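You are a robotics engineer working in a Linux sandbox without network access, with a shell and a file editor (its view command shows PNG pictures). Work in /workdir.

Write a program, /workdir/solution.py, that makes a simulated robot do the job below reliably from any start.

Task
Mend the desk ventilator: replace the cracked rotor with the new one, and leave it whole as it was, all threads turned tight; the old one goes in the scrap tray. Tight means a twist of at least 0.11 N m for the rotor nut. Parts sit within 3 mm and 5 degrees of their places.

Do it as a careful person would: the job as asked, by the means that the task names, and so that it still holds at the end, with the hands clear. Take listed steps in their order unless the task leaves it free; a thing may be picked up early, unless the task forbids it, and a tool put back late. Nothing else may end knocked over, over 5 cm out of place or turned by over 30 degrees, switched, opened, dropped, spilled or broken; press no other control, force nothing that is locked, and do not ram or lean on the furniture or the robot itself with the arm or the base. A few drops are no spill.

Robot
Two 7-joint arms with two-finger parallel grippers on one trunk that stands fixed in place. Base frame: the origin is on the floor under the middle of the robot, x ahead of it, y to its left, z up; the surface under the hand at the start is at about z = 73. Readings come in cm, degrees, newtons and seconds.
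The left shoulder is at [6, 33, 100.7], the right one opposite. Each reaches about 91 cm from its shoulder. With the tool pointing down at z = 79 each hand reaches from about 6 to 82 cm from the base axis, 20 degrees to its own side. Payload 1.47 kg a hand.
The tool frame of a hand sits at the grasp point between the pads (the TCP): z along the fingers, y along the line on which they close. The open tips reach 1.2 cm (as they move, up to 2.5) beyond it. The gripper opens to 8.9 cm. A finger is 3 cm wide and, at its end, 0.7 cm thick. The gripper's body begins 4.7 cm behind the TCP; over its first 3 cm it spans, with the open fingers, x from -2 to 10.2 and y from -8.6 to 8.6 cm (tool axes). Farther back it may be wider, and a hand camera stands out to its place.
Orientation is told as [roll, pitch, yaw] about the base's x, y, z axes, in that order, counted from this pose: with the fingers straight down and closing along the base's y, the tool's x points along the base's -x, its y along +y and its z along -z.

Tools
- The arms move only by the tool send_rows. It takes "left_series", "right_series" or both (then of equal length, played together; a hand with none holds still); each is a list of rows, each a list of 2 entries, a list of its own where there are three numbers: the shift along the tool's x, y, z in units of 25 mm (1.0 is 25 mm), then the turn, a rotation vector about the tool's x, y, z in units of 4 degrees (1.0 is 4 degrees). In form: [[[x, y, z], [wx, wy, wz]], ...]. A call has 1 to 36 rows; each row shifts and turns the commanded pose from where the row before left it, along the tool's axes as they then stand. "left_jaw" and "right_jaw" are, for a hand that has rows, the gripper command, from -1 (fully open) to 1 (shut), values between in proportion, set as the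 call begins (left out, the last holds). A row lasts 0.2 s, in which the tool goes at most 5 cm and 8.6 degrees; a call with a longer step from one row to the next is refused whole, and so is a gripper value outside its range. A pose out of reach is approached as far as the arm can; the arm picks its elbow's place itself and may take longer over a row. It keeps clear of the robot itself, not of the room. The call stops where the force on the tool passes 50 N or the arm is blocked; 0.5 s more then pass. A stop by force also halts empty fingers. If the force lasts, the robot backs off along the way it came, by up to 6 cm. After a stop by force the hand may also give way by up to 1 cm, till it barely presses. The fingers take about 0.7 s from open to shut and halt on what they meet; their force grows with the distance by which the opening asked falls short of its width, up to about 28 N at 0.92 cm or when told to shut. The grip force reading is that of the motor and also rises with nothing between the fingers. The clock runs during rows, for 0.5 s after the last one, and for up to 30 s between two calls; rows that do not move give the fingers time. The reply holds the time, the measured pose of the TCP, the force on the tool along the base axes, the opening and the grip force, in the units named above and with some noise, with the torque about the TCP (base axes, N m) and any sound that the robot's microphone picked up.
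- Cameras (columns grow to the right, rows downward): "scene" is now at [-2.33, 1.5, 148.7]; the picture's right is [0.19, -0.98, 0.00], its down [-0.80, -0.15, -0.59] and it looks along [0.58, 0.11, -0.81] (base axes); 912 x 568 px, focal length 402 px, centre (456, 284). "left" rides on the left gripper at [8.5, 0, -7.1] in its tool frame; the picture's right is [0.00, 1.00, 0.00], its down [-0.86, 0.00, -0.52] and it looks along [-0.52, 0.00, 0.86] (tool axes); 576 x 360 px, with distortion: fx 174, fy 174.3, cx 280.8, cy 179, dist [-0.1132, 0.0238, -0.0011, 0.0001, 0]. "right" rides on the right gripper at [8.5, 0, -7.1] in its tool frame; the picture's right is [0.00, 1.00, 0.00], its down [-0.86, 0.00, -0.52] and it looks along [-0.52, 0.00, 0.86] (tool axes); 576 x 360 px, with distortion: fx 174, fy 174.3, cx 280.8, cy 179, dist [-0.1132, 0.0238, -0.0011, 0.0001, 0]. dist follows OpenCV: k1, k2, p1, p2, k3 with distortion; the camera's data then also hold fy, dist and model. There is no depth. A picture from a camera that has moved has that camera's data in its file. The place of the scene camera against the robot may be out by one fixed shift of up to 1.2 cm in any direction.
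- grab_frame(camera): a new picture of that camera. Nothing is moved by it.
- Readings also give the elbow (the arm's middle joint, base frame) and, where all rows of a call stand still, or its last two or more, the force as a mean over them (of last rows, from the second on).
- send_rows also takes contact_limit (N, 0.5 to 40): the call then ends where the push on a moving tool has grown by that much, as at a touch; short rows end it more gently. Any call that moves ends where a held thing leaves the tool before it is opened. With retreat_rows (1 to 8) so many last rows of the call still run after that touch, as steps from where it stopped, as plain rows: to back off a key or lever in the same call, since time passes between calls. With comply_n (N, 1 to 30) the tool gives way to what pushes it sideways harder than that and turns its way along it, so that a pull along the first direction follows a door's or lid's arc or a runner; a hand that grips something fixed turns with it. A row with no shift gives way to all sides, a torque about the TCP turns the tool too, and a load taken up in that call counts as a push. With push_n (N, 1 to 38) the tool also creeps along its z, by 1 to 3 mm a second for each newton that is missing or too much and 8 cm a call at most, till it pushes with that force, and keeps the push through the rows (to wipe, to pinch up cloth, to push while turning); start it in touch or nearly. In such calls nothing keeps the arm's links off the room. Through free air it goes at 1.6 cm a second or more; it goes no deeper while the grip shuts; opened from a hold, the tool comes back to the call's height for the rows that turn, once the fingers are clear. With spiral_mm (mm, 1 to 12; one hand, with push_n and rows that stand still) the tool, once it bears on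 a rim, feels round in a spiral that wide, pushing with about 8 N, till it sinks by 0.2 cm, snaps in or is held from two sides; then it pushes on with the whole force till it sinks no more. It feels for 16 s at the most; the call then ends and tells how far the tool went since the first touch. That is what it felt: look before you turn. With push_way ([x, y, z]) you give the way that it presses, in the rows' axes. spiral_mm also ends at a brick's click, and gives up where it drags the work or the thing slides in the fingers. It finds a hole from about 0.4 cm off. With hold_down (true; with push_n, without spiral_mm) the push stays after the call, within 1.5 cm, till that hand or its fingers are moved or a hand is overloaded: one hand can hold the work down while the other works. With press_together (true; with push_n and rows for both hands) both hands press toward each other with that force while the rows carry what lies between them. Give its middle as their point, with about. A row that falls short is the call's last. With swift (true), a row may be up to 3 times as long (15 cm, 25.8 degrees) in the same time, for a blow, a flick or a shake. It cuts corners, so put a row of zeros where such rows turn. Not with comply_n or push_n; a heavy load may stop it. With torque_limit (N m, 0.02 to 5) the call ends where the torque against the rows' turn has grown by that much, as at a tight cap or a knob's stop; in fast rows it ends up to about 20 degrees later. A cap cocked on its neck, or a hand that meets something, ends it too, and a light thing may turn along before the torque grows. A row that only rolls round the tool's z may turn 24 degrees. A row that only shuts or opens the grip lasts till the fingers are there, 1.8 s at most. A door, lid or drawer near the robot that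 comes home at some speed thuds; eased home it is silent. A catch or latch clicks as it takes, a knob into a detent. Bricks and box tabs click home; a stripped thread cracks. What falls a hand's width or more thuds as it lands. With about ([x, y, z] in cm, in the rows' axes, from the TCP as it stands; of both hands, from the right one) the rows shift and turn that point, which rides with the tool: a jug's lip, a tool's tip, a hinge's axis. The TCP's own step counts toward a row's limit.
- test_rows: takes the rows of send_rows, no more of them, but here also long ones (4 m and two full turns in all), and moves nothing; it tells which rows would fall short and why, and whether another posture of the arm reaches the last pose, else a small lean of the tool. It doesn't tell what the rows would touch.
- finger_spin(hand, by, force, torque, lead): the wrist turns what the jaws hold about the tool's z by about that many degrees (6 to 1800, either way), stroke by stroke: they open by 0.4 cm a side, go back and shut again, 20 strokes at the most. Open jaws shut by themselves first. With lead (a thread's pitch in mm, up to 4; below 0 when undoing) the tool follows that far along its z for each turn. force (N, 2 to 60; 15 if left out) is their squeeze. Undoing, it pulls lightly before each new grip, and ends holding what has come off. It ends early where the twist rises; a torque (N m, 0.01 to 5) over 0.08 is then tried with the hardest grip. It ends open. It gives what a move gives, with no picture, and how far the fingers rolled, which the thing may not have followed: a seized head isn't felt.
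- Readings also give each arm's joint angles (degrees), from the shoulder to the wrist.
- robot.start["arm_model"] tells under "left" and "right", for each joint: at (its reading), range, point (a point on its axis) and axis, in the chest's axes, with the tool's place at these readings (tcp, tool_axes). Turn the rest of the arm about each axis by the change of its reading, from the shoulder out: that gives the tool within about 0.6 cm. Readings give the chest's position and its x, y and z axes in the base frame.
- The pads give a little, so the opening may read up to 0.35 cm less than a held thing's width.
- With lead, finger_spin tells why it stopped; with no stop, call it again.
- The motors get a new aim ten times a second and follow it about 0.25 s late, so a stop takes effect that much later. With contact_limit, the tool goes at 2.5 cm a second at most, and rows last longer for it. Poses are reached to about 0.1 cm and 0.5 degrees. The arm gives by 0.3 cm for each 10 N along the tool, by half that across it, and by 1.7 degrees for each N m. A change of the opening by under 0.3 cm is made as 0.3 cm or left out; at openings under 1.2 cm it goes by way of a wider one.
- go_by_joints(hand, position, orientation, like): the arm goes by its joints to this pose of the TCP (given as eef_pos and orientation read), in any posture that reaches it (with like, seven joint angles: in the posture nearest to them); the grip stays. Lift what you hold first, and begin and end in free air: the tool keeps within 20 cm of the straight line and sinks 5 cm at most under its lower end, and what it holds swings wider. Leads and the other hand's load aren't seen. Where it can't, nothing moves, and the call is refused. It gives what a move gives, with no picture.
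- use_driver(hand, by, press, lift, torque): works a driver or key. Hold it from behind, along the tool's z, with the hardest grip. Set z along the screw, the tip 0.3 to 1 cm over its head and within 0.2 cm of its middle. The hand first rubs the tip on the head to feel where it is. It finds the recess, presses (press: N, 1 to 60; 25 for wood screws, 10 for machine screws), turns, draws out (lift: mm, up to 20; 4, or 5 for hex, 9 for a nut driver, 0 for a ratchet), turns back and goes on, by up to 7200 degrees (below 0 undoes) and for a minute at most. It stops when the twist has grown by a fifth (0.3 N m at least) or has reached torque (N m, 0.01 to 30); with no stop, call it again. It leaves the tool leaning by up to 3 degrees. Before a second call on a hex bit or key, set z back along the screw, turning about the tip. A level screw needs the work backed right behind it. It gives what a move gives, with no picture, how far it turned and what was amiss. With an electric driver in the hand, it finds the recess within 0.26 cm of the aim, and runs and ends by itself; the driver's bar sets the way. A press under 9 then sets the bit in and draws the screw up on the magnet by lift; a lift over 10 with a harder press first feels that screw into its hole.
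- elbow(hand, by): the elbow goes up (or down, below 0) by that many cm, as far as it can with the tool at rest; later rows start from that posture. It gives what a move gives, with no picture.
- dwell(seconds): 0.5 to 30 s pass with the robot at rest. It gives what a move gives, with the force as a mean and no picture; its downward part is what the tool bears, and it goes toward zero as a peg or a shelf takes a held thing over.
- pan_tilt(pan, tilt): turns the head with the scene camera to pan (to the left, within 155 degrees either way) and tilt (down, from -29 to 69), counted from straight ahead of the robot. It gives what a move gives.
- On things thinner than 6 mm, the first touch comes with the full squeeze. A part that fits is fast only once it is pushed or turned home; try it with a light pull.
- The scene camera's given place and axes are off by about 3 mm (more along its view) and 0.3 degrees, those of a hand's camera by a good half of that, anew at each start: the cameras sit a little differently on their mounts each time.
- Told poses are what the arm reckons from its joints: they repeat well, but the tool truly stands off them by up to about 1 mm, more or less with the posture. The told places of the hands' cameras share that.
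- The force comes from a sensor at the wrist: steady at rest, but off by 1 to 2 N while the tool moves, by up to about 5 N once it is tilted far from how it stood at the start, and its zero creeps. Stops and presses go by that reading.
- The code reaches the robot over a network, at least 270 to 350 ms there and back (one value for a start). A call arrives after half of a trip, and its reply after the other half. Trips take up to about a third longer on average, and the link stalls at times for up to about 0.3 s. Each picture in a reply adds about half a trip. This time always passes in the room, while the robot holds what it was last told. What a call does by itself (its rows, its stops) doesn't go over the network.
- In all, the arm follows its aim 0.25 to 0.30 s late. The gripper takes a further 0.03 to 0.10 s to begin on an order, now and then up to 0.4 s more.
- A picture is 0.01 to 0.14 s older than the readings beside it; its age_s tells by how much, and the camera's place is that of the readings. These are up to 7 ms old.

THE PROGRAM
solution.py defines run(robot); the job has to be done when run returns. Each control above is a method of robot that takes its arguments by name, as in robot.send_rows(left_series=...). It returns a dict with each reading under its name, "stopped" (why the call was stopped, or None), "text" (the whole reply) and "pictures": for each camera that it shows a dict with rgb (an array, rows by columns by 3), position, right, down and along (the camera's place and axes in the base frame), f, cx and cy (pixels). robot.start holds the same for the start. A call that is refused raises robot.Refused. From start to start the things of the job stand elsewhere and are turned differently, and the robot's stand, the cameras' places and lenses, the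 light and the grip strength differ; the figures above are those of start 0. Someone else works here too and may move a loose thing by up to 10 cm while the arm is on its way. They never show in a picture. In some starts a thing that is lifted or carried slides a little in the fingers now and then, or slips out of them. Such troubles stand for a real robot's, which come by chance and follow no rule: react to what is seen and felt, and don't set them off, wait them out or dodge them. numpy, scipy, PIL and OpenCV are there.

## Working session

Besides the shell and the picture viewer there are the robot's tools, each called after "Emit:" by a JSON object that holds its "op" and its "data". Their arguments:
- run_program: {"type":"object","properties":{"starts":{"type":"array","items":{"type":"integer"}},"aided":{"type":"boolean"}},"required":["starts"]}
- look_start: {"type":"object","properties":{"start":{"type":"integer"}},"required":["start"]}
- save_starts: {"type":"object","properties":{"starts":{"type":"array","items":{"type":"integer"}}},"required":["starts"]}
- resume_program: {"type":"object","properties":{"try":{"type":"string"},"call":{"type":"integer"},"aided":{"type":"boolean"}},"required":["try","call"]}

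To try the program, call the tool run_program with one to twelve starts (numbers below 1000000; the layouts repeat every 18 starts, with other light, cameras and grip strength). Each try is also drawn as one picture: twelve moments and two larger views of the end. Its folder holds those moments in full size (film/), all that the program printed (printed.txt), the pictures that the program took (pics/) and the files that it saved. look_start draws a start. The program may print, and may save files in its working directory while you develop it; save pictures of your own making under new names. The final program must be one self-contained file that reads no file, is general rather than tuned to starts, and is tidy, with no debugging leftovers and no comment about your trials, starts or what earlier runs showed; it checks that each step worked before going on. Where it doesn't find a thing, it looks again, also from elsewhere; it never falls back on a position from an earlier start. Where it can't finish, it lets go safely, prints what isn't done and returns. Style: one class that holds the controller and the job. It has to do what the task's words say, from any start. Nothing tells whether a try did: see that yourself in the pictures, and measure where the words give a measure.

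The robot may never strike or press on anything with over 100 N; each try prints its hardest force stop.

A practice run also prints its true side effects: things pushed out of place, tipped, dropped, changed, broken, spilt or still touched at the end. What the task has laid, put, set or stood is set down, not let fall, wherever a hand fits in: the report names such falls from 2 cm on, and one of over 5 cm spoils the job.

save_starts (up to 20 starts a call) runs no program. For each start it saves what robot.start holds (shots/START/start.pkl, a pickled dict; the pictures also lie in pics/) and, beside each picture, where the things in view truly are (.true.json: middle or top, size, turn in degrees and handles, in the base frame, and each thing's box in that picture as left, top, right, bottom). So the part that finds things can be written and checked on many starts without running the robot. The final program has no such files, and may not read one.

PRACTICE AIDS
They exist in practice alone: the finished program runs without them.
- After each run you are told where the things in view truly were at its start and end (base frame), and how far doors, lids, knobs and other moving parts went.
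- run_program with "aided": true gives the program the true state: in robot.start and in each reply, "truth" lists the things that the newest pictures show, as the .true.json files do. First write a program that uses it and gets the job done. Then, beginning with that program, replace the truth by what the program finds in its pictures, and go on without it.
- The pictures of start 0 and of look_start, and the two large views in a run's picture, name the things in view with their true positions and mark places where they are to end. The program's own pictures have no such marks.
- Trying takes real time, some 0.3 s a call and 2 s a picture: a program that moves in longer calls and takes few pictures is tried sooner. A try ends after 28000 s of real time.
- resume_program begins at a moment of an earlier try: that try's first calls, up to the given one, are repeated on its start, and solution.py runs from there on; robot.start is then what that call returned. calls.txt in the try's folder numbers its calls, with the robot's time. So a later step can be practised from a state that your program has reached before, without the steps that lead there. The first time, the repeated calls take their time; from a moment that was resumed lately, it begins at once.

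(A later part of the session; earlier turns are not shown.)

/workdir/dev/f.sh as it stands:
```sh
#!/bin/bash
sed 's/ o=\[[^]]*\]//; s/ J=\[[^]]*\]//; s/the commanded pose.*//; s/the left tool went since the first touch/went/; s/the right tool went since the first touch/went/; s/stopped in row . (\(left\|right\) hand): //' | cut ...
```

Emit:
{"op": "run_program", "data": {"starts": [0,1,2,4,5,6,7,8,9,10,12,13], "aided": true}}

```text
start 0: the program ran to its end; ended at 504 s after 233 calls; force stops 0; side effects: none; picture: runs/037_start0/film.png
truly, at the start (base frame, cm): new rotor middle [38.2, 9.9, 74.4], turned 17.0 degrees; front guard middle [59.0, -2.0, 87.9], turned -90.0 degrees; rotor nut middle [59.0, -2.0, 86.0], turned -90.0 degrees; guard clip middle [59.0, 8.8, 87.2], turned -90.0 degrees; guard clip middle [59.0, -12.8, 87.2], turned -90.0 degrees; cracked rotor middle [59.0, -2.6, 83.6], turned -90.0 degrees; scrap top [71.0, 25.2, 73.4], turned -70.0 degrees; herring can middle [53.7, -26.3, 77.8], turned -56.0 degrees; desk ventilator middle [59.0, -2.0, 80.1], turned -90.0 degrees
truly, at the end (base frame, cm): new rotor middle [38.2, 9.9, 74.4], turned 17.0 degrees; front guard middle [59.1, -2.0, 87.9], turned -90.0 degrees; rotor nut middle [59.1, -2.0, 86.0], turned -90.0 degrees; guard clip middle [75.3, 6.8, 74.3], turned -179.0 degrees; guard clip middle [59.1, -12.8, 87.2], turned -90.0 degrees; cracked rotor middle [59.0, -2.6, 83.6], turned -90.0 degrees; scrap top [71.0, 25.2, 73.4], turned -70.0 degrees; tomato paste can middle [53.7, -34.6, 77.8], turned -73.0 degrees; herring can middle [53.7, -26.3, 77.8], turned -56.0 degrees; tomato paste can middle [62.0, -34.6, 77.8], turned -88.0 degrees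; divider middle [64.0, -42.7, 78.2], turned -90.0 degrees; divider middle [64.0, -45.5, 78.2], turned -90.0 degrees; divider middle [64.0, -48.3, 78.2], turned -90.0 degrees; tomato paste can middle [62.0, -26.3, 77.8], turned -100.0 degrees; divider block middle [64.0, -45.5, 74.2], turned 0.0 degrees; card tray middle [62.0, -30.5, 74.7], turned -90.0 degrees
Setback-drop left clip call 59 from r=9.3 b=110 z=21.9 -> r=18.4 b=28 z=1.3 tilt 110
Setback in 'take the left clip off': the left clip is not in the fingers
Setback in 'take the left clip off': the left hand does not reach its place
Setback in 'take the left clip off': the left hand does not reach its place
Setback in 'take the left clip off': the left hand does not reach its place
Setback in 'take the left clip off': the left hand does not reach its place
Setback-test take the left clip off FAILED 
Not done: take the left clip off; take the right clip off; take the guard off; unscrew the nut; put the old rotor in the scrap tray; fit the new rotor; screw the nut on tight; fit the guard; fit the left clip; fit the right clip

start 1: the program ran to its end; ended at 797 s after 282 calls; force stops 0; side effects: none; picture: runs/037_start1/film.png
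truly, at the start (base frame, cm): new rotor middle [37.4, 9.7, 74.4], turned -137.0 degrees; front guard middle [59.0, -2.0, 87.9], turned -90.0 degrees; rotor nut middle [59.0, -2.0, 86.0], turned -90.0 degrees; guard clip middle [59.0, 8.8, 87.2], turned -90.0 degrees; guard clip middle [59.0, -12.8, 87.2], turned -90.0 degrees; cracked rotor middle [59.0, -2.6, 83.6], turned -90.0 degrees; scrap top [69.0, 25.3, 73.4], turned -92.0 degrees; herring can middle [53.7, -26.3, 77.8], turned -56.0 degrees; desk ventilator middle [59.0, -2.0, 80.1], turned -90.0 degrees; tomato paste can middle [62.0, -26.3, 77.8], turned -100.0 degrees; tomato paste can middle [53.7, -34.6, 77.8], turned -73.0 degrees; tomato paste can middle [62.0, -34.6, 77.8], turned -88.0 degrees; card tray middle [62.0, -30.5, 74.7], turned -90.0 degrees; herring can middle [70.3, -26.3, 77.8], turned -140.0 degrees; herring can middle [70.3, -34.6, 77.8], turned -139.0 degrees; divider middle [64.0, -42.7, 78.2], turned -90.0 degrees
truly, at the end (base frame, cm): new rotor middle [58.5, -2.4, 83.6], turned -137.0 degrees; front guard middle [31.6, -16.0, 75.4], turned -119.0 degrees; rotor nut middle [49.5, 7.1, 74.0], turned -87.0 degrees; guard clip middle [38.0, -3.1, 74.0], turned -135.0 degrees; guard clip middle [40.5, -26.9, 74.0], turned -90.0 degrees; cracked rotor middle [69.3, 24.7, 74.8], turned -63.0 degrees; scrap top [69.0, 25.3, 73.4], turned -92.0 degrees; tomato paste can middle [53.7, -34.6, 77.8], turned -73.0 degrees; herring can middle [53.7, -26.3, 77.8], turned -56.0 degrees; tomato paste can middle [62.0, -34.6, 77.8], turned -88.0 degrees; divider middle [64.0, -42.7, 78.2], turned -90.0 degrees; divider middle [64.0, -45.5, 78.2], turned -90.0 degrees; divider middle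 [64.0, -48.3, 78.2], turned -90.0 degrees; tomato paste can middle [62.0, -26.3, 77.8], turned -100.0 degrees; divider block middle [64.0, -45.5, 74.2], turned 0.0 degrees; card tray middle [62.0, -30.5, 74.7], turned -90.0 degrees
Setback-drop nut call 207 from r=15.2 b=126 z=22.0 -> r=13.0 b=136 z=1.0 tilt 0
Setback in 'screw the nut on tight': the nut is not in the fingers
Setback in 'screw the nut on tight': the fingers met something beside the nut
Setback in 'screw the nut on tight': the fingers met something beside the nut
Setback in 'screw the nut on tight': the fingers met something beside the nut
Setback in 'screw the nut on tight': the fingers met something beside the nut
Setback-test screw the nut on tight FAILED 
Not done: screw the nut on tight; fit the guard; fit the left clip; fit the right clip

start 2: the program ran to its end; ended at 1840 s after 625 calls; force stops 0; side effects: none; picture: runs/037_start2/film.png
truly, at the start (base frame, cm): new rotor middle [48.3, 21.4, 74.4], turned 82.0 degrees; front guard middle [59.0, -2.0, 87.9], turned -90.0 degrees; rotor nut middle [59.0, -2.0, 86.0], turned -90.0 degrees; guard clip middle [59.0, 8.8, 87.2], turned -90.0 degrees; guard clip middle [59.0, -12.8, 87.2], turned -90.0 degrees; cracked rotor middle [59.0, -2.6, 83.6], turned -90.0 degrees; scrap top [71.6, 23.5, 73.4], turned -79.0 degrees; herring can middle [53.7, -26.3, 77.8], turned -56.0 degrees; desk ventilator middle [59.0, -2.0, 80.1], turned -90.0 degrees; tomato paste can middle [53.7, -34.6, 77.8], turned -73.0 degrees; tomato paste can middle [62.0, -26.3, 77.8], turned -100.0 degrees
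truly, at the end (base frame, cm): new rotor middle [58.6, -1.3, 83.6], turned 78.0 degrees; front guard middle [58.4, -2.1, 87.9], turned -44.0 degrees; rotor nut middle [58.4, -1.9, 86.0], turned -136.0 degrees; guard clip middle [63.5, 11.2, 74.0], turned 52.0 degrees; guard clip middle [40.4, -27.0, 74.0], turned -89.0 degrees; cracked rotor middle [71.6, 23.0, 74.8], turned -112.0 degrees; scrap top [71.6, 23.5, 73.4], turned -79.0 degrees; tomato paste can middle [53.7, -34.6, 77.8], turned -73.0 degrees; herring can middle [53.7, -26.3, 77.8], turned -56.0 degrees; tomato paste can middle [62.0, -34.6, 77.8], turned -88.0 degrees; divider middle [64.0, -42.7, 78.2], turned -90.0 degrees; divider middle [64.0, -45.5, 78.2], turned -90.0 degrees; divider middle [64.0, -48.3, 78.2], turned -90.0 degrees; tomato paste can middle [62.0, -26.3, 77.8], turned -100.0 degrees; divider block middle [64.0, -45.5, 74.2], turned 0.0 degrees; card tray middle [62.0, -30.5, 74.7], turned -90.0 degrees
Setback-drop guard call 114 from r=14.0 b=204 z=22.0 -> r=11.9 b=205 z=9.6 tilt 63
Setback in 'take the guard off': the guard is not in the fingers
Setback-test take the guard off OK 
Setback-drop nut call 178 from r=0.1 b=352 z=19.1 -> r=0.1 b=352 z=13.6 tilt 0
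Setback in 'unscrew the nut': the nut is not in the fingers
Setback-test unscrew the nut OK 
Setback-drop nut call 273 from r=0.0 b=22 z=16.9 -> r=0.2 b=333 z=13.7 tilt 0
Setback in 'screw the nut on tight': the nut is not in the fingers
Setback-test screw the nut on tight OK 
Setback in 'fit the guard': the guard does not go onto its seat
Setback in 'fit the left clip': the left clip does not go onto its seat
Setback in 'fit the left clip': the clip did not snap home
Setback in 'fit the left clip': the left clip does not go onto its seat
Setback in 'fit the left clip': the clip did not snap home
Setback in 'fit the left clip': the fingers met something beside the left clip
Not done: fit the left clip; fit the right clip

start 4: the program ran to its end; ended at 364 s after 164 calls; force stops 0; side effects: none; picture: runs/037_start4/film.png
truly, at the start (base frame, cm): new rotor middle [49.2, 34.8, 74.4], turned -109.0 degrees; front guard middle [59.0, 3.0, 87.9], turned -90.0 degrees; rotor nut middle [59.0, 3.0, 86.0], turned -90.0 degrees; guard clip middle [59.0, 13.8, 87.2], turned -90.0 degrees; guard clip middle [59.0, -7.8, 87.2], turned -90.0 degrees; cracked rotor middle [59.0, 2.4, 83.6], turned -90.0 degrees; scrap top [75.0, 29.5, 73.4], turned -77.0 degrees; herring can middle [53.7, -21.3, 77.8], turned -56.0 degrees; tomato paste can middle [53.7, -29.6, 77.8], turned -73.0 degrees; desk ventilator middle [59.0, 3.0, 80.1], turned -90.0 degrees; tomato paste can middle [62.0, -21.3, 77.8], turned -100.0 degrees; tomato paste can middle [62.0, -29.6, 77.8], turned -88.0 degrees; card tray middle [62.0, -25.5, 74.7], turned -90.0 degrees
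truly, at the end (base frame, cm): new rotor middle [49.2, 34.8, 74.4], turned -109.0 degrees; front guard middle [59.0, 2.9, 87.9], turned -87.0 degrees; rotor nut middle [59.0, 3.1, 86.0], turned -89.0 degrees; guard clip middle [52.5, 10.9, 74.3], turned -111.0 degrees; guard clip middle [59.1, -7.7, 87.2], turned -89.0 degrees; cracked rotor middle [59.0, 2.4, 83.6], turned -89.0 degrees; scrap top [75.0, 29.5, 73.4], turned -77.0 degrees; tomato paste can middle [53.7, -29.6, 77.8], turned -73.0 degrees; divider middle [64.0, -43.3, 78.2], turned -90.0 degrees; divider middle [64.0, -40.5, 78.2], turned -90.0 degrees; divider middle [64.0, -37.7, 78.2], turned -90.0 degrees; tomato paste can middle [62.0, -29.6, 77.8], turned -88.0 degrees; herring can middle [53.7, -21.3, 77.8], turned -56.0 degrees; divider block middle [64.0, -40.5, 74.2], turned 0.0 degrees; desk ventilator middle [59.0, 3.1, 80.1], turned -89.0 degrees; tomato paste can middle [62.0, -21.3, 77.8], turned -100.0 degrees
Setback-drop left clip call 59 from r=13.1 b=140 z=22.0 -> r=10.2 b=130 z=1.3 tilt 110
Setback in 'take the left clip off': the left clip is not in the fingers
Setback in 'take the left clip off': the left hand met something on its way
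Setback in 'take the left clip off': the left hand met something on its way
Setback in 'take the left clip off': the left hand met something on its way
Setback in 'take the left clip off': the left hand met something on its way
Setback-test take the left clip off FAILED 
Not done: take the left clip off; take the right clip off; take the guard off; unscrew the nut; put the old rotor in the scrap tray; fit the new rotor; screw the nut on tight; fit the guard; fit the left clip; fit the right clip

start 5: the program ran to its end; ended at 1375 s after 478 calls; force stops 0; side effects: none; picture: runs/037_start5/film.png
truly, at the start (base frame, cm): new rotor middle [45.0, 24.8, 74.4], turned 135.0 degrees; front guard middle [59.0, -2.0, 87.9], turned -90.0 degrees; rotor nut middle [59.0, -2.0, 86.0], turned -90.0 degrees; guard clip middle [59.0, 8.8, 87.2], turned -90.0 degrees; guard clip middle [59.0, -12.8, 87.2], turned -90.0 degrees; cracked rotor middle [59.0, -2.6, 83.6], turned -90.0 degrees; scrap top [70.4, 24.4, 73.4], turned -96.0 degrees; desk ventilator middle [59.0, -2.0, 80.1], turned -90.0 degrees; herring can middle [53.7, -26.4, 77.8], turned -56.0 degrees; tomato paste can middle [53.7, -34.7, 77.8], turned -73.0 degrees; scrap tray middle [70.4, 24.4, 74.4], turned -96.0 degrees; tomato paste can middle [62.0, -26.3, 77.8], turned -100.0 degrees
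truly, at the end (base frame, cm): new rotor middle [58.7, -1.8, 83.6], turned 165.0 degrees; front guard middle [59.3, -2.0, 87.9], turned -46.0 degrees; rotor nut middle [59.3, -1.9, 86.1], turned -80.0 degrees; guard clip middle [53.2, 7.0, 74.0], turned 41.0 degrees; guard clip middle [40.6, -26.8, 74.0], turned -122.0 degrees; cracked rotor middle [70.9, 24.0, 74.8], turned -65.0 degrees; scrap top [70.4, 24.4, 73.4], turned -96.0 degrees; tomato paste can middle [53.7, -34.7, 77.8], turned -73.0 degrees; herring can middle [53.7, -26.4, 77.8], turned -56.0 degrees; tomato paste can middle [62.0, -34.7, 77.8], turned -88.0 degrees; divider middle [64.0, -42.7, 78.2], turned -90.0 degrees; divider middle [64.0, -45.5, 78.2], turned -90.0 degrees; divider middle [64.0, -48.3, 78.2], turned -90.0 degrees; tomato paste can middle [62.0, -26.3, 77.8], turned -100.0 degrees; divider block middle [64.0, -45.5, 74.2], turned 0.0 degrees; card tray middle [62.0, -30.5, 74.7], turned -90.0 degrees
Setback-drop right clip call 91 from r=12.0 b=263 z=22.1 -> r=16.3 b=282 z=1.0 tilt 0
Setback in 'take the right clip off': the right clip is not in the fingers
Setback-test take the right clip off OK 
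Setback-drop guard call 280 from r=17.2 b=207 z=22.0 -> r=17.6 b=206 z=8.6 tilt 46
Setback in 'fit the guard': the guard is not in the fingers
Setback-test fit the guard OK 
Setback-drop left clip call 353 from r=10.9 b=91 z=21.0 -> r=10.8 b=124 z=1.0 tilt 0
Setback in 'fit the left clip': the left clip is not in the fingers
Setback in 'fit the left clip': the left hand met something on its way
Setback in 'fit the left clip': the left hand met something on its way
Setback in 'fit the left clip': the left hand met something on its way
Setback in 'fit the left clip': the left hand met something on its way
Setback-test fit the left clip FAILED 
Not done: fit the left clip; fit the right clip

start 6: the program ran to its end; ended at 1314 s after 407 calls; force stops 0; side effects: none; picture: runs/037_start6/film.png
truly, at the start (base frame, cm): new rotor middle [42.9, 29.5, 74.4], turned 46.0 degrees; front guard middle [64.0, 3.0, 87.9], turned -90.0 degrees; rotor nut middle [64.0, 3.0, 86.0], turned -90.0 degrees; guard clip middle [64.0, 13.8, 87.2], turned -90.0 degrees; guard clip middle [64.0, -7.8, 87.2], turned -90.0 degrees; cracked rotor middle [64.0, 2.4, 83.6], turned -90.0 degrees; scrap top [75.8, 31.8, 73.4], turned -89.0 degrees; herring can middle [58.7, -21.4, 77.8], turned -56.0 degrees; desk ventilator middle [64.0, 3.0, 80.1], turned -90.0 degrees; tomato paste can middle [58.7, -29.7, 77.8], turned -73.0 degrees; tomato paste can middle [67.0, -21.3, 77.8], turned -100.0 degrees
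truly, at the end (base frame, cm): new rotor middle [64.0, 3.6, 83.6], turned 94.0 degrees; front guard middle [64.0, 2.9, 87.9], turned -90.0 degrees; rotor nut middle [64.0, 3.0, 86.1], turned -41.0 degrees; guard clip middle [68.6, 10.4, 74.3], turned -127.0 degrees; guard clip middle [45.1, -24.1, 74.0], turned -90.0 degrees; cracked rotor middle [75.9, 31.3, 74.8], turned -65.0 degrees; scrap top [75.8, 31.8, 73.4], turned -89.0 degrees; tomato paste can middle [58.7, -29.7, 77.8], turned -73.0 degrees; herring can middle [58.7, -21.4, 77.8], turned -56.0 degrees; divider middle [69.0, -43.3, 78.2], turned -90.0 degrees; divider middle [69.0, -40.5, 78.2], turned -90.0 degrees; tomato paste can middle [67.0, -29.7, 77.8], turned -88.0 degrees; divider middle [69.0, -37.7, 78.2], turned -90.0 degrees; desk ventilator middle [64.0, 3.0, 80.1], turned -83.0 degrees; divider block middle [69.0, -40.5, 74.2], turned 0.0 degrees; tomato paste can middle [67.0, -21.3, 77.8], turned -100.0 degrees
Setback-drop left clip call 52 from r=10.9 b=90 z=22.0 -> r=10.8 b=91 z=14.3 tilt 0
Setback in 'take the left clip off': the left clip is not in the fingers
Setback-test take the left clip off OK 
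Setback-drop nut call 159 from r=0.0 b=140 z=19.7 -> r=0.1 b=265 z=13.6 tilt 0
Setback in 'unscrew the nut': the nut is not in the fingers
Setback-test unscrew the nut OK 
Setback-drop left clip call 318 from r=19.1 b=159 z=22.0 -> r=8.7 b=58 z=1.3 tilt 108
Setback in 'fit the left clip': the left clip is not in the fingers
Setback in 'fit the left clip': the left hand met something on its way
Setback in 'fit the left clip': the left hand met something on its way
Setback in 'fit the left clip': the left hand met something on its way
Setback in 'fit the left clip': the left hand met something on its way
Setback-test fit the left clip FAILED 
Not done: fit the left clip; fit the right clip

start 7: the program ran to its end; ended at 409 s after 188 calls; force stops 0; side effects: none; picture: runs/037_start7/film.png
truly, at the start (base frame, cm): new rotor middle [41.8, 26.5, 74.4], turned 166.0 degrees; front guard middle [64.0, 8.0, 87.9], turned -90.0 degrees; rotor nut middle [64.0, 8.0, 86.0], turned -90.0 degrees; guard clip middle [64.0, 18.8, 87.2], turned -90.0 degrees; guard clip middle [64.0, -2.8, 87.2], turned -90.0 degrees; cracked rotor middle [64.0, 7.4, 83.6], turned -90.0 degrees; scrap top [79.7, 33.5, 73.4], turned -100.0 degrees; herring can middle [58.7, -16.3, 77.8], turned -56.0 degrees; tomato paste can middle [58.7, -24.6, 77.8], turned -73.0 degrees; desk ventilator middle [64.0, 8.0, 80.1], turned -90.0 degrees; tomato paste can middle [67.0, -16.3, 77.8], turned -100.0 degrees; tomato paste can middle [67.0, -24.6, 77.8], turned -88.0 degrees
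truly, at the end (base frame, cm): new rotor middle [41.8, 26.5, 74.4], turned 166.0 degrees; front guard middle [37.0, -4.3, 75.4], turned -26.0 degrees; rotor nut middle [64.0, 8.0, 86.0], turned -90.0 degrees; guard clip middle [43.0, 13.0, 74.0], turned -60.0 degrees; guard clip middle [45.2, -18.9, 74.0], turned -90.0 degrees; cracked rotor middle [64.0, 7.4, 83.6], turned -90.0 degrees; scrap top [79.7, 33.5, 73.4], turned -100.0 degrees; tomato paste can middle [58.7, -24.6, 77.8], turned -73.0 degrees; desk ventilator middle [64.0, 8.0, 80.1], turned -90.0 degrees; divider middle [69.0, -38.3, 78.2], turned -90.0 degrees; divider middle [69.0, -35.5, 78.2], turned -90.0 degrees; divider middle [69.0, -32.7, 78.2], turned -90.0 degrees; tomato paste can middle [67.0, -24.6, 77.8], turned -88.0 degrees; divider block middle [69.0, -35.5, 74.2], turned 0.0 degrees; herring can middle [58.7, -16.3, 77.8], turned -56.0 degrees; tomato paste can middle [67.0, -16.3, 77.8], turned -100.0 degrees
Setback in 'take the guard off': the guard is not in the fingers
Setback in 'take the guard off': the guard is not in the fingers
Setback in 'take the guard off': the guard is not in the fingers
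Setback in 'take the guard off': the guard is not in the fingers
Setback in 'take the guard off': the guard is not in the fingers
Setback-test take the guard off FAILED 
Not done: take the guard off; unscrew the nut; put the old rotor in the scrap tray; fit the new rotor; screw the nut on tight; fit the guard; fit the left clip; fit the right clip

start 8: the program ran to its end; ended at 1686 s after 580 calls; force stops 0; side effects: none; picture: runs/037_start8/film.png
truly, at the start (base frame, cm): new rotor middle [40.2, 23.8, 74.4], turned 19.0 degrees; front guard middle [59.0, -2.0, 87.9], turned -90.0 degrees; rotor nut middle [59.0, -2.0, 86.0], turned -90.0 degrees; guard clip middle [59.0, 8.8, 87.2], turned -90.0 degrees; guard clip middle [59.0, -12.8, 87.2], turned -90.0 degrees; cracked rotor middle [59.0, -2.6, 83.6], turned -90.0 degrees; scrap top [68.9, 28.1, 73.4], turned -97.0 degrees; herring can middle [53.7, -26.4, 77.8], turned -56.0 degrees
truly, at the end (base frame, cm): new rotor middle [59.0, -2.8, 83.6], turned -57.0 degrees; front guard middle [58.7, -2.2, 87.9], turned -90.0 degrees; rotor nut middle [58.7, -2.2, 86.1], turned -103.0 degrees; guard clip middle [60.1, 8.5, 87.2], turned 113.0 degrees; guard clip middle [57.2, -12.9, 87.2], turned -94.0 degrees; cracked rotor middle [68.7, 28.4, 74.8], turned 114.0 degrees; scrap top [68.9, 28.1, 73.4], turned -97.0 degrees; tomato paste can middle [53.7, -34.7, 77.8], turned -73.0 degrees; herring can middle [53.7, -26.4, 77.8], turned -56.0 degrees; tomato paste can middle [62.0, -34.7, 77.8], turned -88.0 degrees; divider middle [64.0, -42.7, 78.2], turned -90.0 degrees; divider middle [64.0, -45.5, 78.2], turned -90.0 degrees; divider middle [64.0, -48.3, 78.2],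 turned -90.0 degrees; tomato paste can middle [62.0, -26.3, 77.8], turned -100.0 degrees; divider block middle [64.0, -45.5, 74.2], turned 0.0 degrees; card tray middle [62.0, -30.5, 74.7], turned -90.0 degrees
Setback-drop right clip call 85 from r=11.1 b=271 z=19.0 -> r=11.1 b=271 z=14.3 tilt 0
Setback in 'take the right clip off': the right clip is not in the fingers
Setback-test take the right clip off OK 
Setback-drop nut call 162 from r=0.1 b=63 z=18.3 -> r=0.2 b=246 z=13.6 tilt 0
Setback in 'unscrew the nut': the nut is not in the fingers
Setback-test unscrew the nut OK 
Setback-drop old rotor call 205 from r=0.0 b=78 z=17.8 -> r=0.3 b=238 z=10.6 tilt 0
Setback in 'put the old rotor in the scrap tray': the old rotor is not in the fingers
Setback-test put the old rotor in the scrap tray OK 
Setback in 'fit the new rotor': the new rotor is not in the fingers
Setback-drop left clip call 369 from r=18.4 b=157 z=22.0 -> r=17.7 b=156 z=1.0 tilt 180
Setback in 'fit the left clip': the left clip is not in the fingers
Setback-test fit the left clip OK 
Done.

start 9: the program ran to its end; ended at 1704 s after 624 calls; force stops 0; side effects: none; picture: runs/037_start9/film.png
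truly, at the start (base frame, cm): new rotor middle [56.9, 29.5, 74.4], turned -8.0 degrees; front guard middle [59.0, -2.0, 87.9], turned -90.0 degrees; rotor nut middle [59.0, -2.0, 86.0], turned -90.0 degrees; guard clip middle [59.0, 8.8, 87.2], turned -90.0 degrees; guard clip middle [59.0, -12.8, 87.2], turned -90.0 degrees; cracked rotor middle [59.0, -2.6, 83.6], turned -90.0 degrees; scrap top [78.0, 23.6, 73.4], turned -88.0 degrees; herring can middle [53.7, -26.3, 77.8], turned -56.0 degrees; desk ventilator middle [59.0, -2.0, 80.1], turned -90.0 degrees; tomato paste can middle [62.0, -26.3, 77.8], turned -100.0 degrees; tomato paste can middle [53.7, -34.6, 77.8], turned -73.0 degrees; tomato paste can middle [62.0, -34.6, 77.8], turned -88.0 degrees; card tray middle [62.0, -30.5, 74.7], turned -90.0 degrees; herring can middle [70.3, -26.3, 77.8], turned -140.0 degrees; herring can middle [70.3, -34.6, 77.8], turned -139.0 degrees
truly, at the end (base frame, cm): new rotor middle [59.3, -2.4, 83.6], turned -47.0 degrees; front guard middle [58.8, -1.9, 87.9], turned -103.0 degrees; rotor nut middle [58.9, -2.0, 86.0], turned -90.0 degrees; guard clip middle [58.7, 8.8, 87.2], turned -142.0 degrees; guard clip middle [59.1, -12.8, 87.2], turned -89.0 degrees; cracked rotor middle [78.4, 23.1, 74.8], turned -62.0 degrees; scrap top [78.0, 23.6, 73.4], turned -88.0 degrees; tomato paste can middle [53.7, -34.6, 77.8], turned -73.0 degrees; herring can middle [53.7, -26.3, 77.8], turned -56.0 degrees; tomato paste can middle [62.0, -34.6, 77.8], turned -88.0 degrees; divider middle [64.0, -42.7, 78.2], turned -90.0 degrees; divider middle [64.0, -45.5, 78.2], turned -90.0 degrees; divider middle [64.0, -48.3, 78.2], turned -90.0 degrees; tomato paste can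 middle [62.0, -26.3, 77.8], turned -100.0 degrees; divider block middle [64.0, -45.5, 74.2], turned 0.0 degrees; card tray middle [62.0, -30.5, 74.7], turned -90.0 degrees
Setback-drop left clip call 59 from r=11.1 b=121 z=22.0 -> r=10.8 b=270 z=14.2 tilt 0
Setback in 'take the left clip off': the left clip is not in the fingers
Setback-test take the left clip off OK 
Setback-drop guard call 255 from r=0.2 b=159 z=21.2 -> r=0.1 b=155 z=15.3 tilt 2
Setback in 'take the guard off': the guard is not in the fingers
Setback-test take the guard off OK 
Setback-drop new rotor call 347 from r=11.9 b=122 z=27.0 -> r=17.3 b=132 z=1.4 tilt 180
Setback in 'fit the new rotor': the new rotor is not in the fingers
Setback-test fit the new rotor OK 
Setback-drop guard call 439 from r=2.7 b=205 z=22.1 -> r=2.7 b=203 z=15.5 tilt 0
Setback in 'fit the guard': the guard is not in the fingers
Setback in 'fit the guard': the guard does not go onto its seat
Setback-test fit the guard OK 
Done.

start 10: the program ran to its end; ended at 642 s after 291 calls; force stops 0; side effects: none; picture: runs/037_start10/film.png
truly, at the start (base frame, cm): new rotor middle [43.1, 22.6, 74.4], turned -81.0 degrees; front guard middle [59.0, -2.0, 87.9], turned -90.0 degrees; rotor nut middle [59.0, -2.0, 86.0], turned -90.0 degrees; guard clip middle [59.0, 8.8, 87.2], turned -90.0 degrees; guard clip middle [59.0, -12.8, 87.2], turned -90.0 degrees; cracked rotor middle [59.0, -2.6, 83.6], turned -90.0 degrees; scrap top [73.5, 25.2, 73.4], turned -104.0 degrees; herring can middle [53.7, -26.3, 77.8], turned -56.0 degrees; desk ventilator middle [59.0, -2.0, 80.1], turned -90.0 degrees; tomato paste can middle [53.7, -34.6, 77.8], turned -73.0 degrees; tomato paste can middle [62.0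, -26.3, 77.8], turned -100.0 degrees; tomato paste can middle [62.0, -34.6, 77.8], turned -88.0 degrees
truly, at the end (base frame, cm): new rotor middle [43.1, 22.6, 74.4], turned -81.0 degrees; front guard middle [58.8, -2.0, 87.9], turned -90.0 degrees; rotor nut middle [58.8, -2.0, 86.0], turned -90.0 degrees; guard clip middle [38.1, 3.9, 74.0], turned -105.0 degrees; guard clip middle [75.7, -21.7, 74.0], turned -16.0 degrees; cracked rotor middle [58.8, -2.6, 83.6], turned -90.0 degrees; scrap top [73.5, 25.2, 73.4], turned -104.0 degrees; tomato paste can middle [53.7, -34.6, 77.8], turned -73.0 degrees; herring can middle [53.7, -26.3, 77.8], turned -56.0 degrees; tomato paste can middle [62.0, -34.6, 77.8], turned -88.0 degrees; divider middle [64.0, -42.7, 78.2], turned -90.0 degrees; divider middle [64.0, -45.5, 78.2], turned -90.0 degrees; divider middle [64.0, -48.3, 78.2], turned -90.0 degrees; tomato paste can middle [62.0, -26.3, 77.8], turned -100.0 degrees; divider block middle [64.0, -45.5, 74.2], turned 0.0 degrees; card tray middle [62.0, -30.5, 74.7], turned -90.0 degrees
Setback-drop left clip call 57 from r=21.2 b=163 z=21.9 -> r=21.1 b=163 z=1.0 tilt 0
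Setback in 'take the left clip off': the left clip is not in the fingers
Setback-test take the left clip off OK 
Setback-drop right clip call 119 from r=10.8 b=271 z=19.0 -> r=26.0 b=311 z=1.0 tilt 180
Setback in 'take the right clip off': the right clip is not in the fingers
Setback in 'take the right clip off': the right clip is nowhere to be seen
Setback in 'take the right clip off': the right clip is nowhere to be seen
Setback in 'take the right clip off': the right clip is nowhere to be seen
Setback in 'take the right clip off': the right clip is nowhere to be seen
Setback-test take the right clip off FAILED 
Not done: take the right clip off; take the guard off; unscrew the nut; put the old rotor in the scrap tray; fit the new rotor; screw the nut on tight; fit the guard; fit the left clip; fit the right clip

start 12: the program ran to its end; ended at 1017 s after 409 calls; force stops 0; side effects: none; picture: runs/037_start12/film.png
truly, at the start (base frame, cm): new rotor middle [42.3, 27.2, 74.4], turned 111.0 degrees; front guard middle [59.0, -2.0, 87.9], turned -90.0 degrees; rotor nut middle [59.0, -2.0, 86.0], turned -90.0 degrees; guard clip middle [59.0, 8.8, 87.2], turned -90.0 degrees; guard clip middle [59.0, -12.8, 87.2], turned -90.0 degrees; cracked rotor middle [59.0, -2.6, 83.6], turned -90.0 degrees; scrap top [80.4, 21.9, 73.4], turned -92.0 degrees; herring can middle [53.7, -26.4, 77.8], turned -56.0 degrees; desk ventilator middle [59.0, -2.0, 80.1], turned -90.0 degrees; tomato paste can middle [62.0, -26.3, 77.8], turned -100.0 degrees; tomato paste can middle [53.7, -34.7, 77.8], turned -73.0 degrees; tomato paste can middle [62.0, -34.7, 77.8], turned -88.0 degrees; card tray middle [62.0, -30.5, 74.7], turned -90.0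 degrees; herring can middle [70.3, -26.3, 77.8], turned -140.0 degrees; herring can middle [70.3, -34.6, 77.8], turned -139.0 degrees; divider middle [64.0, -42.7, 78.2], turned -90.0 degrees
truly, at the end (base frame, cm): new rotor middle [58.4, -1.9, 83.6], turned 172.0 degrees; front guard middle [34.9, -12.5, 75.4], turned -121.0 degrees; rotor nut middle [57.9, 4.3, 83.1], turned 74.0 degrees; guard clip middle [38.1, 4.1, 74.0], turned -90.0 degrees; guard clip middle [40.5, -27.1, 74.0], turned -90.0 degrees; cracked rotor middle [80.4, 22.4, 74.8], turned 96.0 degrees; scrap top [80.4, 21.9, 73.4], turned -92.0 degrees; tomato paste can middle [53.7, -34.7, 77.8], turned -73.0 degrees; herring can middle [53.7, -26.4, 77.8], turned -56.0 degrees; tomato paste can middle [62.0, -34.7, 77.8], turned -88.0 degrees; divider middle [64.0, -42.7, 78.2], turned -90.0 degrees; divider middle [64.0, -45.5, 78.2], turned -90.0 degrees; divider middle [64.0, -48.3, 78.2], turned -90.0 degrees; tomato paste can middle [62.0, -26.3, 77.8], turned -100.0 degrees; divider block middle [64.0, -45.5, 74.2], turned 0.0 degrees; card tray middle [62.0, -30.5, 74.7], turned -90.0 degrees
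Setback-drop nut call 130 from r=0.0 b=330 z=17.2 -> r=0.1 b=306 z=13.6 tilt 0
Setback in 'unscrew the nut': the nut is not in the fingers
Setback-test unscrew the nut OK 
Setback-drop old rotor call 178 from r=0.0 b=178 z=18.2 -> r=0.0 b=350 z=10.6 tilt 0
Setback in 'put the old rotor in the scrap tray': the old rotor is not in the fingers
Setback-test put the old rotor in the scrap tray OK 
Setback-drop nut call 254 from r=9.5 b=146 z=22.0 -> r=6.3 b=100 z=10.1 tilt 90
Setback in 'screw the nut on tight': the nut is not in the fingers
Setback in 'screw the nut on tight': the fingers met something beside the nut
Setback in 'screw the nut on tight': the fingers met something beside the nut
Setback in 'screw the nut on tight': the fingers met something beside the nut
Setback in 'screw the nut on tight': the fingers met something beside the nut
Setback-test screw the nut on tight FAILED 
Not done: screw the nut on tight; fit the guard; fit the left clip; fit the right clip

start 13: the program ran to its end; ended at 1062 s after 401 calls; force stops 0; side effects: none; picture: runs/037_start13/film.png
truly, at the start (base frame, cm): new rotor middle [57.9, 25.9, 74.4], turned -1.0 degrees; front guard middle [59.0, 3.0, 87.9], turned -90.0 degrees; rotor nut middle [59.0, 3.0, 86.0], turned -90.0 degrees; guard clip middle [59.0, 13.8, 87.2], turned -90.0 degrees; guard clip middle [59.0, -7.8, 87.2], turned -90.0 degrees; cracked rotor middle [59.0, 2.4, 83.6], turned -90.0 degrees; scrap top [76.5, 28.3, 73.4], turned -87.0 degrees; desk ventilator middle [59.0, 3.0, 80.1], turned -90.0 degrees; herring can middle [53.7, -21.4, 77.8], turned -56.0 degrees
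truly, at the end (base frame, cm): new rotor middle [59.9, 2.5, 83.6], turned 0.0 degrees; front guard middle [35.0, -9.1, 75.4], turned -120.0 degrees; rotor nut middle [54.8, 8.7, 84.5], turned 35.0 degrees; guard clip middle [38.0, 9.0, 74.0], turned -90.0 degrees; guard clip middle [40.0, -24.0, 74.0], turned -90.0 degrees; cracked rotor middle [77.1, 28.7, 74.8], turned 41.0 degrees; scrap top [76.5, 28.3, 73.4], turned -87.0 degrees; tomato paste can middle [53.7, -29.7, 77.8], turned -73.0 degrees; divider middle [64.0, -43.3, 78.2], turned -90.0 degrees; divider middle [64.0, -40.5, 78.2], turned -90.0 degrees; divider middle [64.0, -37.7, 78.2], turned -90.0 degrees; tomato paste can middle [62.0, -29.7, 77.8], turned -88.0 degrees; herring can middle [53.7, -21.4, 77.8], turned -56.0 degrees; divider block middle [64.0, -40.5, 74.2], turned 0.0 degrees; desk ventilator middle [59.3, 2.5, 80.1], turned 18.0 degrees; tomato paste can middle [62.0, -21.3, 77.8], turned -100.0 degrees
Setback-drop nut call 131 from r=0.0 b=16 z=21.2 -> r=0.1 b=346 z=13.6 tilt 0
Setback in 'unscrew the nut': the nut is not in the fingers
Setback-test unscrew the nut OK 
Setback in 'put the old rotor in the scrap tray': stopped in row 7 (left hand): the held thing left the tool; the commanded pose is now the measured one
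Setback-drop nut call 248 from r=3.0 b=146 z=22.0 -> r=7.7 b=127 z=11.5 tilt 97
Setback in 'screw the nut on tight': the nut is not in the fingers
Setback in 'screw the nut on tight': the fingers met something beside the nut
Setback in 'screw the nut on tight': the fingers met something beside the nut
Setback in 'screw the nut on tight': the fingers met something beside the nut
Setback in 'screw the nut on tight': the fingers met something beside the nut
Setback-test screw the nut on tight FAILED 
Not done: screw the nut on tight; fit the guard; fit the left clip; fit the right clip
```

```bash
cd /workdir; sed -n '/take_guard_off>grip>jaw/,$p' runs/037_start7/log.txt | sed 's/take_guard_off>//; s/put_aside>//' | dev/f.sh 210 | head -75
```

```text
#106 251.8 grip>jaw l  p=[63.98,8.05,91.83] F=[0.0,-0.2,1.2] Tz=0.0 gap=4.13 
#107 253.7 shift l  p=[63.97,8.08,93.34] F=[0.2,-0.3,-0.4] Tz=-0.01 gap=4.13 
#108 254.9 take>rise>shift l  p=[63.89,8.03,94.99] F=[0.2,-0.2,-0.4] Tz=0.0 gap=4.13 inhand [-0.02,0.01,3.89] tilt 0 
#109 PIC 16 scene park>free_place>scene
      CHANGED front guard [64.0, 8.0, 87.9] -90.0 -> [63.9, 8.0, 91.1] -90.0 0
#110 257.2 park>travel l  p=[52.99,2.55,94.87] F=[-0.2,-0.1,0.1] Tz=0.0 gap=0.0 inhand [-1.18,-2.1,11.95] tilt 82 ['the held thing left the tool; 
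Setback in 'take the guard off': the guard is not in the fingers
#111 260.2 let_go>rest l  p=[44.0,22.06,103.94] F=[0.4,-0.2,0.5] Tz=0.0 gap=0.0 
#112 263.5 survey>measure>travel l  p=[63.95,7.96,96.97] F=[0.2,-0.2,-0.4] Tz=0.0 gap=0.0 
#113 265.1 survey>measure>jaw l  p=[63.94,7.98,96.98] F=[0.2,-0.1,-0.2] Tz=0.01 gap=6.02 
#114 267.2 survey>measure>approach l  p=[64.05,8.03,94.4] F=[-0.1,-0.2,0.2] Tz=0.0 gap=6.02 
#115 PIC 17 left survey>measure
      CHANGED front guard [63.9, 8.0, 91.1] -90.0 -> [37.0, -4.3, 75.4] -26.0 180
#116 270.4 sight>measure>approach l  p=[63.95,8.04,98.21] F=[0.0,-0.2,-0.2] Tz=0.0 gap=6.02 
#117 PIC 18 left sight>measure
#118 PIC 19 scene pick_up>find_loose>look_around>scene
#119 274.9 pick_up>find_loose>examine>sight>measure>travel l  p=[35.94,-4.02,96.96] F=[-0.1,-0.3,0.1] Tz=0.0 gap=6.02 
#120 280.4 pick_up>find_loose>examine>sight>measure>approach l  p=[35.99,-3.99,85.67] F=[0.2,-0.3,0.1] Tz=0.0 gap=6.02 
#121 PIC 20 left pick_up>find_loose>examine>sight>measure
#122 282.4 pick_up>find_loose>examine>sight>measure>approach l  p=[37.16,-3.1,85.6] F=[0.0,-0.8,0.1] Tz=-0.02 gap=6.02 
#123 PIC 21 left pick_up>find_loose>examine>sight>measure
#124 285.6 pick_up>grip>settle>approach l  p=[37.34,-2.97,81.71] F=[0.0,-0.4,0.1] Tz=0.0 gap=6.02 
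#125 287.4 pick_up>grip l  p=[37.34,-2.92,79.26] F=[0.0,-0.3,0.0] Tz=0.0 gap=6.02 
#126 289.0 pick_up>grip>jaw l  p=[37.34,-2.94,79.31] F=[0.2,-0.2,0.1] Tz=0.0 gap=0.0 
Setback in 'take the guard off': the guard is not in the fingers
#127 290.2 let_go>withdraw>release>jaw l  p=[37.34,-2.94,79.31] F=[0.3,-0.2,0.0] Tz=0.0 gap=1.6 
#128 291.8 let_go>withdraw>release>shift l  p=[37.33,-2.9,82.34] F=[0.4,-0.8,0.3] Tz=0.0 gap=1.6 
#129 294.1 let_go>rest>rise>shift l  p=[37.33,-2.93,94.98] F=[0.5,0.1,-0.2] Tz=-0.01 gap=1.6 
#130 297.1 let_go>rest l  p=[44.07,21.91,104.05] F=[0.3,-0.2,-0.1] Tz=0.0 gap=1.6 
#131 300.2 survey>measure>travel l  p=[64.0,8.13,96.93] F=[0.0,0.1,-0.1] Tz=0.0 gap=1.6 
#132 301.6 survey>measure>jaw l  p=[63.95,8.14,96.97] F=[0.1,-0.1,0.0] Tz=-0.01 gap=6.02 
#133 303.8 survey>measure>approach l  p=[64.02,8.04,94.42] F=[0.1,0.1,0.0] Tz=0.01 gap=6.02 
#134 PIC 22 left survey>measure
#135 306.9 sight>measure>approach l  p=[63.96,8.06,98.16] F=[0.2,-0.3,-0.1] Tz=0.0 gap=6.02 
#136 PIC 23 left sight>measure
#137 PIC 24 scene pick_up>find_loose>look_around>scene
#138 311.6 pick_up>find_loose>examine>sight>measure>travel l  p=[36.02,-4.14,97.12] F=[0.1,-0.5,0.4] Tz=0.0 gap=6.02 
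#139 317.0 pick_up>find_loose>examine>sight>measure>approach l  p=[36.06,-3.89,85.59] F=[-0.1,-0.4,0.2] Tz=0.0 gap=6.02 
#140 PIC 25 left pick_up>find_loose>examine>sight>measure
#141 319.2 pick_up>find_loose>examine>sight>measure>approach l  p=[37.2,-3.1,85.63] F=[0.0,-0.5,-0.1] Tz=0.0 gap=6.02 
#142 PIC 26 left pick_up>find_loose>examine>sight>measure
#143 322.3 pick_up>grip>settle>approach l  p=[37.3,-2.95,81.78] F=[0.1,-0.6,0.2] Tz=0.01 gap=6.02 
#144 324.3 pick_up>grip l  p=[37.39,-2.99,79.17] F=[0.1,-0.4,0.1] Tz=0.0 gap=6.02 
#145 325.8 pick_up>grip>jaw l  p=[37.4,-2.99,79.21] F=[0.0,-0.4,0.0] Tz=0.0 gap=0.0 
Setback in 'take the guard off': the guard is not in the fingers
#146 327.0 let_go>withdraw>release>jaw l  p=[37.39,-2.99,79.2] F=[-0.1,-0.4,0.1] Tz=0.0 gap=1.6 
#147 328.5 let_go>withdraw>release>shift l  p=[37.39,-2.93,82.21] F=[0.0,-0.2,0.2] Tz=0.0 gap=1.6 
#148 330.8 let_go>rest>rise>shift l  p=[37.28,-2.96,95.07] F=[0.3,-0.3,-0.1] Tz=0.0 gap=1.6 
#149 333.8 let_go>rest l  p=[43.93,21.99,104.04] F=[0.2,-0.3,0.0] Tz=0.01 gap=1.6 
#150 336.9 survey>measure>travel l  p=[64.09,8.16,97.01] F=[0.2,-0.4,0.3] Tz=0.0 gap=1.6 
#151 338.4 survey>measure>jaw l  p=[64.05,8.24,96.9] F=[0.0,-0.2,0.1] Tz=0.0 gap=6.02 
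#152 340.6 survey>measure>approach l  p=[64.01,7.98,94.35] F=[0.4,-0.2,0.0] Tz=0.0 gap=6.02 
#153 PIC 27 left survey>measure
#154 343.7 sight>measure>approach l  p=[64.04,8.14,98.21] F=[0.0,-0.2,-0.3] Tz=-0.01 gap=6.02 
#155 PIC 28 left sight>measure
#156 PIC 29 scene pick_up>find_loose>look_around>scene
#157 348.4 pick_up>find_loose>examine>sight>measure>travel l  p=[35.93,-4.05,96.83] F=[0.2,-0.6,0.0] Tz=0.0 gap=6.02 
#158 353.9 pick_up>find_loose>examine>sight>measure>approach l  p=[35.95,-4.06,85.5] F=[0.0,-0.4,0.5] Tz=0.0 gap=6.02 
#159 PIC 30 left pick_up>find_loose>examine>sight>measure
#160 356.2 pick_up>find_loose>examine>sight>measure>approach l  p=[37.18,-3.06,85.66] F=[0.1,-0.3,-0.1] Tz=0.0 gap=6.02 
#161 PIC 31 left pick_up>find_loose>examine>sight>measure
#162 359.3 pick_up>grip>settle>approach l  p=[37.23,-2.89,81.77] F=[-0.1,-0.4,0.0] Tz=0.0 gap=6.02 
#163 360.5 pick_up>grip>settle l  p=[37.35,-2.92,81.77] F=[0.0,-0.4,0.0] Tz=0.0 gap=6.02 
#164 362.5 pick_up>grip l  p=[37.32,-2.99,79.22] F=[0.0,-0.1,-0.1] Tz=0.0 gap=6.02 
#165 364.0 pick_up>grip>jaw l  p=[37.32,-2.98,79.24] F=[0.2,-0.4,0.0] Tz=0.0 gap=0.0 
Setback in 'take the guard off': the guard is not in the fingers
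#166 365.2 let_go>withdraw>release>jaw l  p=[37.32,-2.98,79.24] F=[0.0,-0.4,0.1] Tz=0.01 gap=1.6 
#167 366.7 let_go>withdraw>release>shift l  p=[37.25,-2.96,82.25] F=[0.0,-0.4,0.2] Tz=0.01 gap=1.6 
#168 368.9 let_go>rest>rise>shift l  p=[37.24,-3.01,94.95] F=[0.0,-0.2,-0.2] Tz=0.0 gap=1.6 
#169 371.9 let_go>rest l  p=[44.0,22.06,103.99] F=[0.0,-0.7,0.0] Tz=0.01 gap=1.6 
#170 375.0 survey>measure>travel l  p=[63.92,8.03,97.07] F=[0.3,-0.7,0.6] Tz=0.0 gap=1.6 
#171 376.5 survey>measure>jaw l  p=[63.87,8.03,96.98] F=[-0.2,-0.4,0.3] Tz=0.0 gap=6.02 
#172 378.6 survey>measure>approach l  p=[64.08,8.12,94.4] F=[0.0,-0.4,0.1] Tz=0.0 gap=6.02 
#173 PIC 32 left survey>measure
#174 381.6 sight>measure>approach l  p=[64.02,8.04,98.16] F=[-0.5,-0.5,-0.3] Tz=-0.01 gap=6.02 
```

```bash
cd /workdir && grep -n -E "CHANGED desk|Setback" runs/037_start2/log.txt runs/037_start13/log.txt runs/037_start6/log.txt runs/037_start8/log.txt| cut -c1-200
```

```text
runs/037_start2/log.txt:123:Setback-drop guard call 114 from r=14.0 b=204 z=22.0 -> r=11.9 b=205 z=9.6 tilt 63
runs/037_start2/log.txt:124:Setback in 'take the guard off': the guard is not in the fingers
runs/037_start2/log.txt:175:Setback-test take the guard off OK 
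runs/037_start2/log.txt:195:Setback-drop nut call 178 from r=0.1 b=352 z=19.1 -> r=0.1 b=352 z=13.6 tilt 0
runs/037_start2/log.txt:196:Setback in 'unscrew the nut': the nut is not in the fingers
runs/037_start2/log.txt:214:      CHANGED desk ventilator [58.8, -2.0, 80.1] -90.0 -> [58.8, -1.9, 80.1] -131.0 0
runs/037_start2/log.txt:222:Setback-test unscrew the nut OK 
runs/037_start2/log.txt:301:Setback-drop nut call 273 from r=0.0 b=22 z=16.9 -> r=0.2 b=333 z=13.7 tilt 0
runs/037_start2/log.txt:302:Setback in 'screw the nut on tight': the nut is not in the fingers
runs/037_start2/log.txt:344:Setback-test screw the nut on tight OK 
runs/037_start2/log.txt:351:      CHANGED desk ventilator [58.8, -1.8, 80.1] -131.0 -> [58.6, -1.8, 80.1] -135.0 0
runs/037_start2/log.txt:371:Setback in 'fit the guard': the guard does not go onto its seat
runs/037_start2/log.txt:376:      CHANGED desk ventilator [58.6, -1.8, 80.1] -135.0 -> [58.5, -2.1, 80.1] -136.0 0
runs/037_start2/log.txt:449:Setback in 'fit the left clip': the left clip does not go onto its seat
runs/037_start2/log.txt:500:Setback in 'fit the left clip': the clip did not snap home
runs/037_start2/log.txt:544:      CHANGED desk ventilator [58.6, -2.0, 80.1] -137.0 -> [58.3, -1.9, 80.1] -134.0 0
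runs/037_start2/log.txt:586:Setback in 'fit the left clip': the left clip does not go onto its seat
runs/037_start2/log.txt:638:Setback in 'fit the left clip': the clip did not snap home
runs/037_start2/log.txt:683:Setback in 'fit the left clip': the fingers met something beside the left clip
runs/037_start13/log.txt:141:Setback-drop nut call 131 from r=0.0 b=16 z=21.2 -> r=0.1 b=346 z=13.6 tilt 0
runs/037_start13/log.txt:142:Setback in 'unscrew the nut': the nut is not in the fingers
runs/037_start13/log.txt:159:      CHANGED desk ventilator [59.1, 3.0, 80.1] -90.0 -> [59.3, 2.5, 80.1] 18.0 0
runs/037_start13/log.txt:167:Setback-test unscrew the nut OK 
runs/037_start13/log.txt:187:Setback in 'put the old rotor in the scrap tray': stopped in row 7 (left hand): the held thing left the tool; the commanded pose is now the measured one
runs/037_start13/log.txt:270:Setback-drop nut call 248 from r=3.0 b=146 z=22.0 -> r=7.7 b=127 z=11.5 tilt 97
runs/037_start13/log.txt:271:Setback in 'screw the nut on tight': the nut is not in the fingers
runs/037_start13/log.txt:306:Setback in 'screw the nut on tight': the fingers met something beside the nut
runs/037_start13/log.txt:345:Setback in 'screw the nut on tight': the fingers met something beside the nut
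runs/037_start13/log.txt:384:Setback in 'screw the nut on tight': the fingers met something beside the nut
runs/037_start13/log.txt:424:Setback in 'screw the nut on tight': the fingers met something beside the nut
runs/037_start13/log.txt:429:Setback-test screw the nut on tight FAILED 
runs/037_start6/log.txt:55:Setback-drop left clip call 52 from r=10.9 b=90 z=22.0 -> r=10.8 b=91 z=14.3 tilt 0
runs/037_start6/log.txt:56:Setback in 'take the left clip off': the left clip is not in the fingers
runs/037_start6/log.txt:94:Setback-test take the left clip off OK 
runs/037_start6/log.txt:172:Setback-drop nut call 159 from r=0.0 b=140 z=19.7 -> r=0.1 b=265 z=13.6 tilt 0
runs/037_start6/log.txt:173:Setback in 'unscrew the nut': the nut is not in the fingers
runs/037_start6/log.txt:192:      CHANGED desk ventilator [64.0, 3.0, 80.1] -89.0 -> [64.0, 2.6, 80.1] -86.0 0
runs/037_start6/log.txt:201:Setback-test unscrew the nut OK 
runs/037_start6/log.txt:288:      CHANGED desk ventilator [64.0, 2.6, 80.1] -86.0 -> [64.0, 3.0, 80.1] -83.0 0
runs/037_start6/log.txt:347:Setback-drop left clip call 318 from r=19.1 b=159 z=22.0 -> r=8.7 b=58 z=1.3 tilt 108
runs/037_start6/log.txt:348:Setback in 'fit the left clip': the left clip is not in the fingers
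runs/037_start6/log.txt:368:Setback in 'fit the left clip': the left hand met something on its way
runs/037_start6/log.txt:391:Setback in 'fit the left clip': the left hand met something on its way
runs/037_start6/log.txt:414:Setback in 'fit the left clip': the left hand met something on its way
runs/037_start6/log.txt:437:Setback in 'fit the left clip': the left hand met something on its way
runs/037_start6/log.txt:442:Setback-test fit the left clip FAILED 
runs/037_start8/log.txt:90:Setback-drop right clip call 85 from r=11.1 b=271 z=19.0 -> r=11.1 b=271 z=14.3 tilt 0
runs/037_start8/log.txt:91:Setback in 'take the right clip off': the right clip is not in the fingers
runs/037_start8/log.txt:133:Setback-test take the right clip off OK 
runs/037_start8/log.txt:175:Setback-drop nut call 162 from r=0.1 b=63 z=18.3 -> r=0.2 b=246 z=13.6 tilt 0
runs/037_start8/log.txt:176:Setback in 'unscrew the nut': the nut is not in the fingers
runs/037_start8/log.txt:194:      CHANGED desk ventilator [58.9, -1.9, 80.1] -89.0 -> [59.1, -2.2, 80.1] 86.0 0
runs/037_start8/log.txt:203:Setback-test unscrew the nut OK 
runs/037_start8/log.txt:225:Setback-drop old rotor call 205 from r=0.0 b=78 z=17.8 -> r=0.3 b=238 z=10.6 tilt 0
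runs/037_start8/log.txt:226:Setback in 'put the old rotor in the scrap tray': the old rotor is not in the fingers
runs/037_start8/log.txt:259:Setback-test put the old rotor in the scrap tray OK 
runs/037_start8/log.txt:277:Setback in 'fit the new rotor': the new rotor is not in the fingers
runs/037_start8/log.txt:358:      CHANGED desk ventilator [58.8, -2.1, 80.1] 85.0 -> [58.7, -2.3, 80.1] 83.0 0
runs/037_start8/log.txt:403:Setback-drop left clip call 369 from r=18.4 b=157 z=22.0 -> r=17.7 b=156 z=1.0 tilt 180
runs/037_start8/log.txt:404:Setback in 'fit the left clip': the left clip is not in the fingers
runs/037_start8/log.txt:590:Setback-test fit the left clip OK 
```

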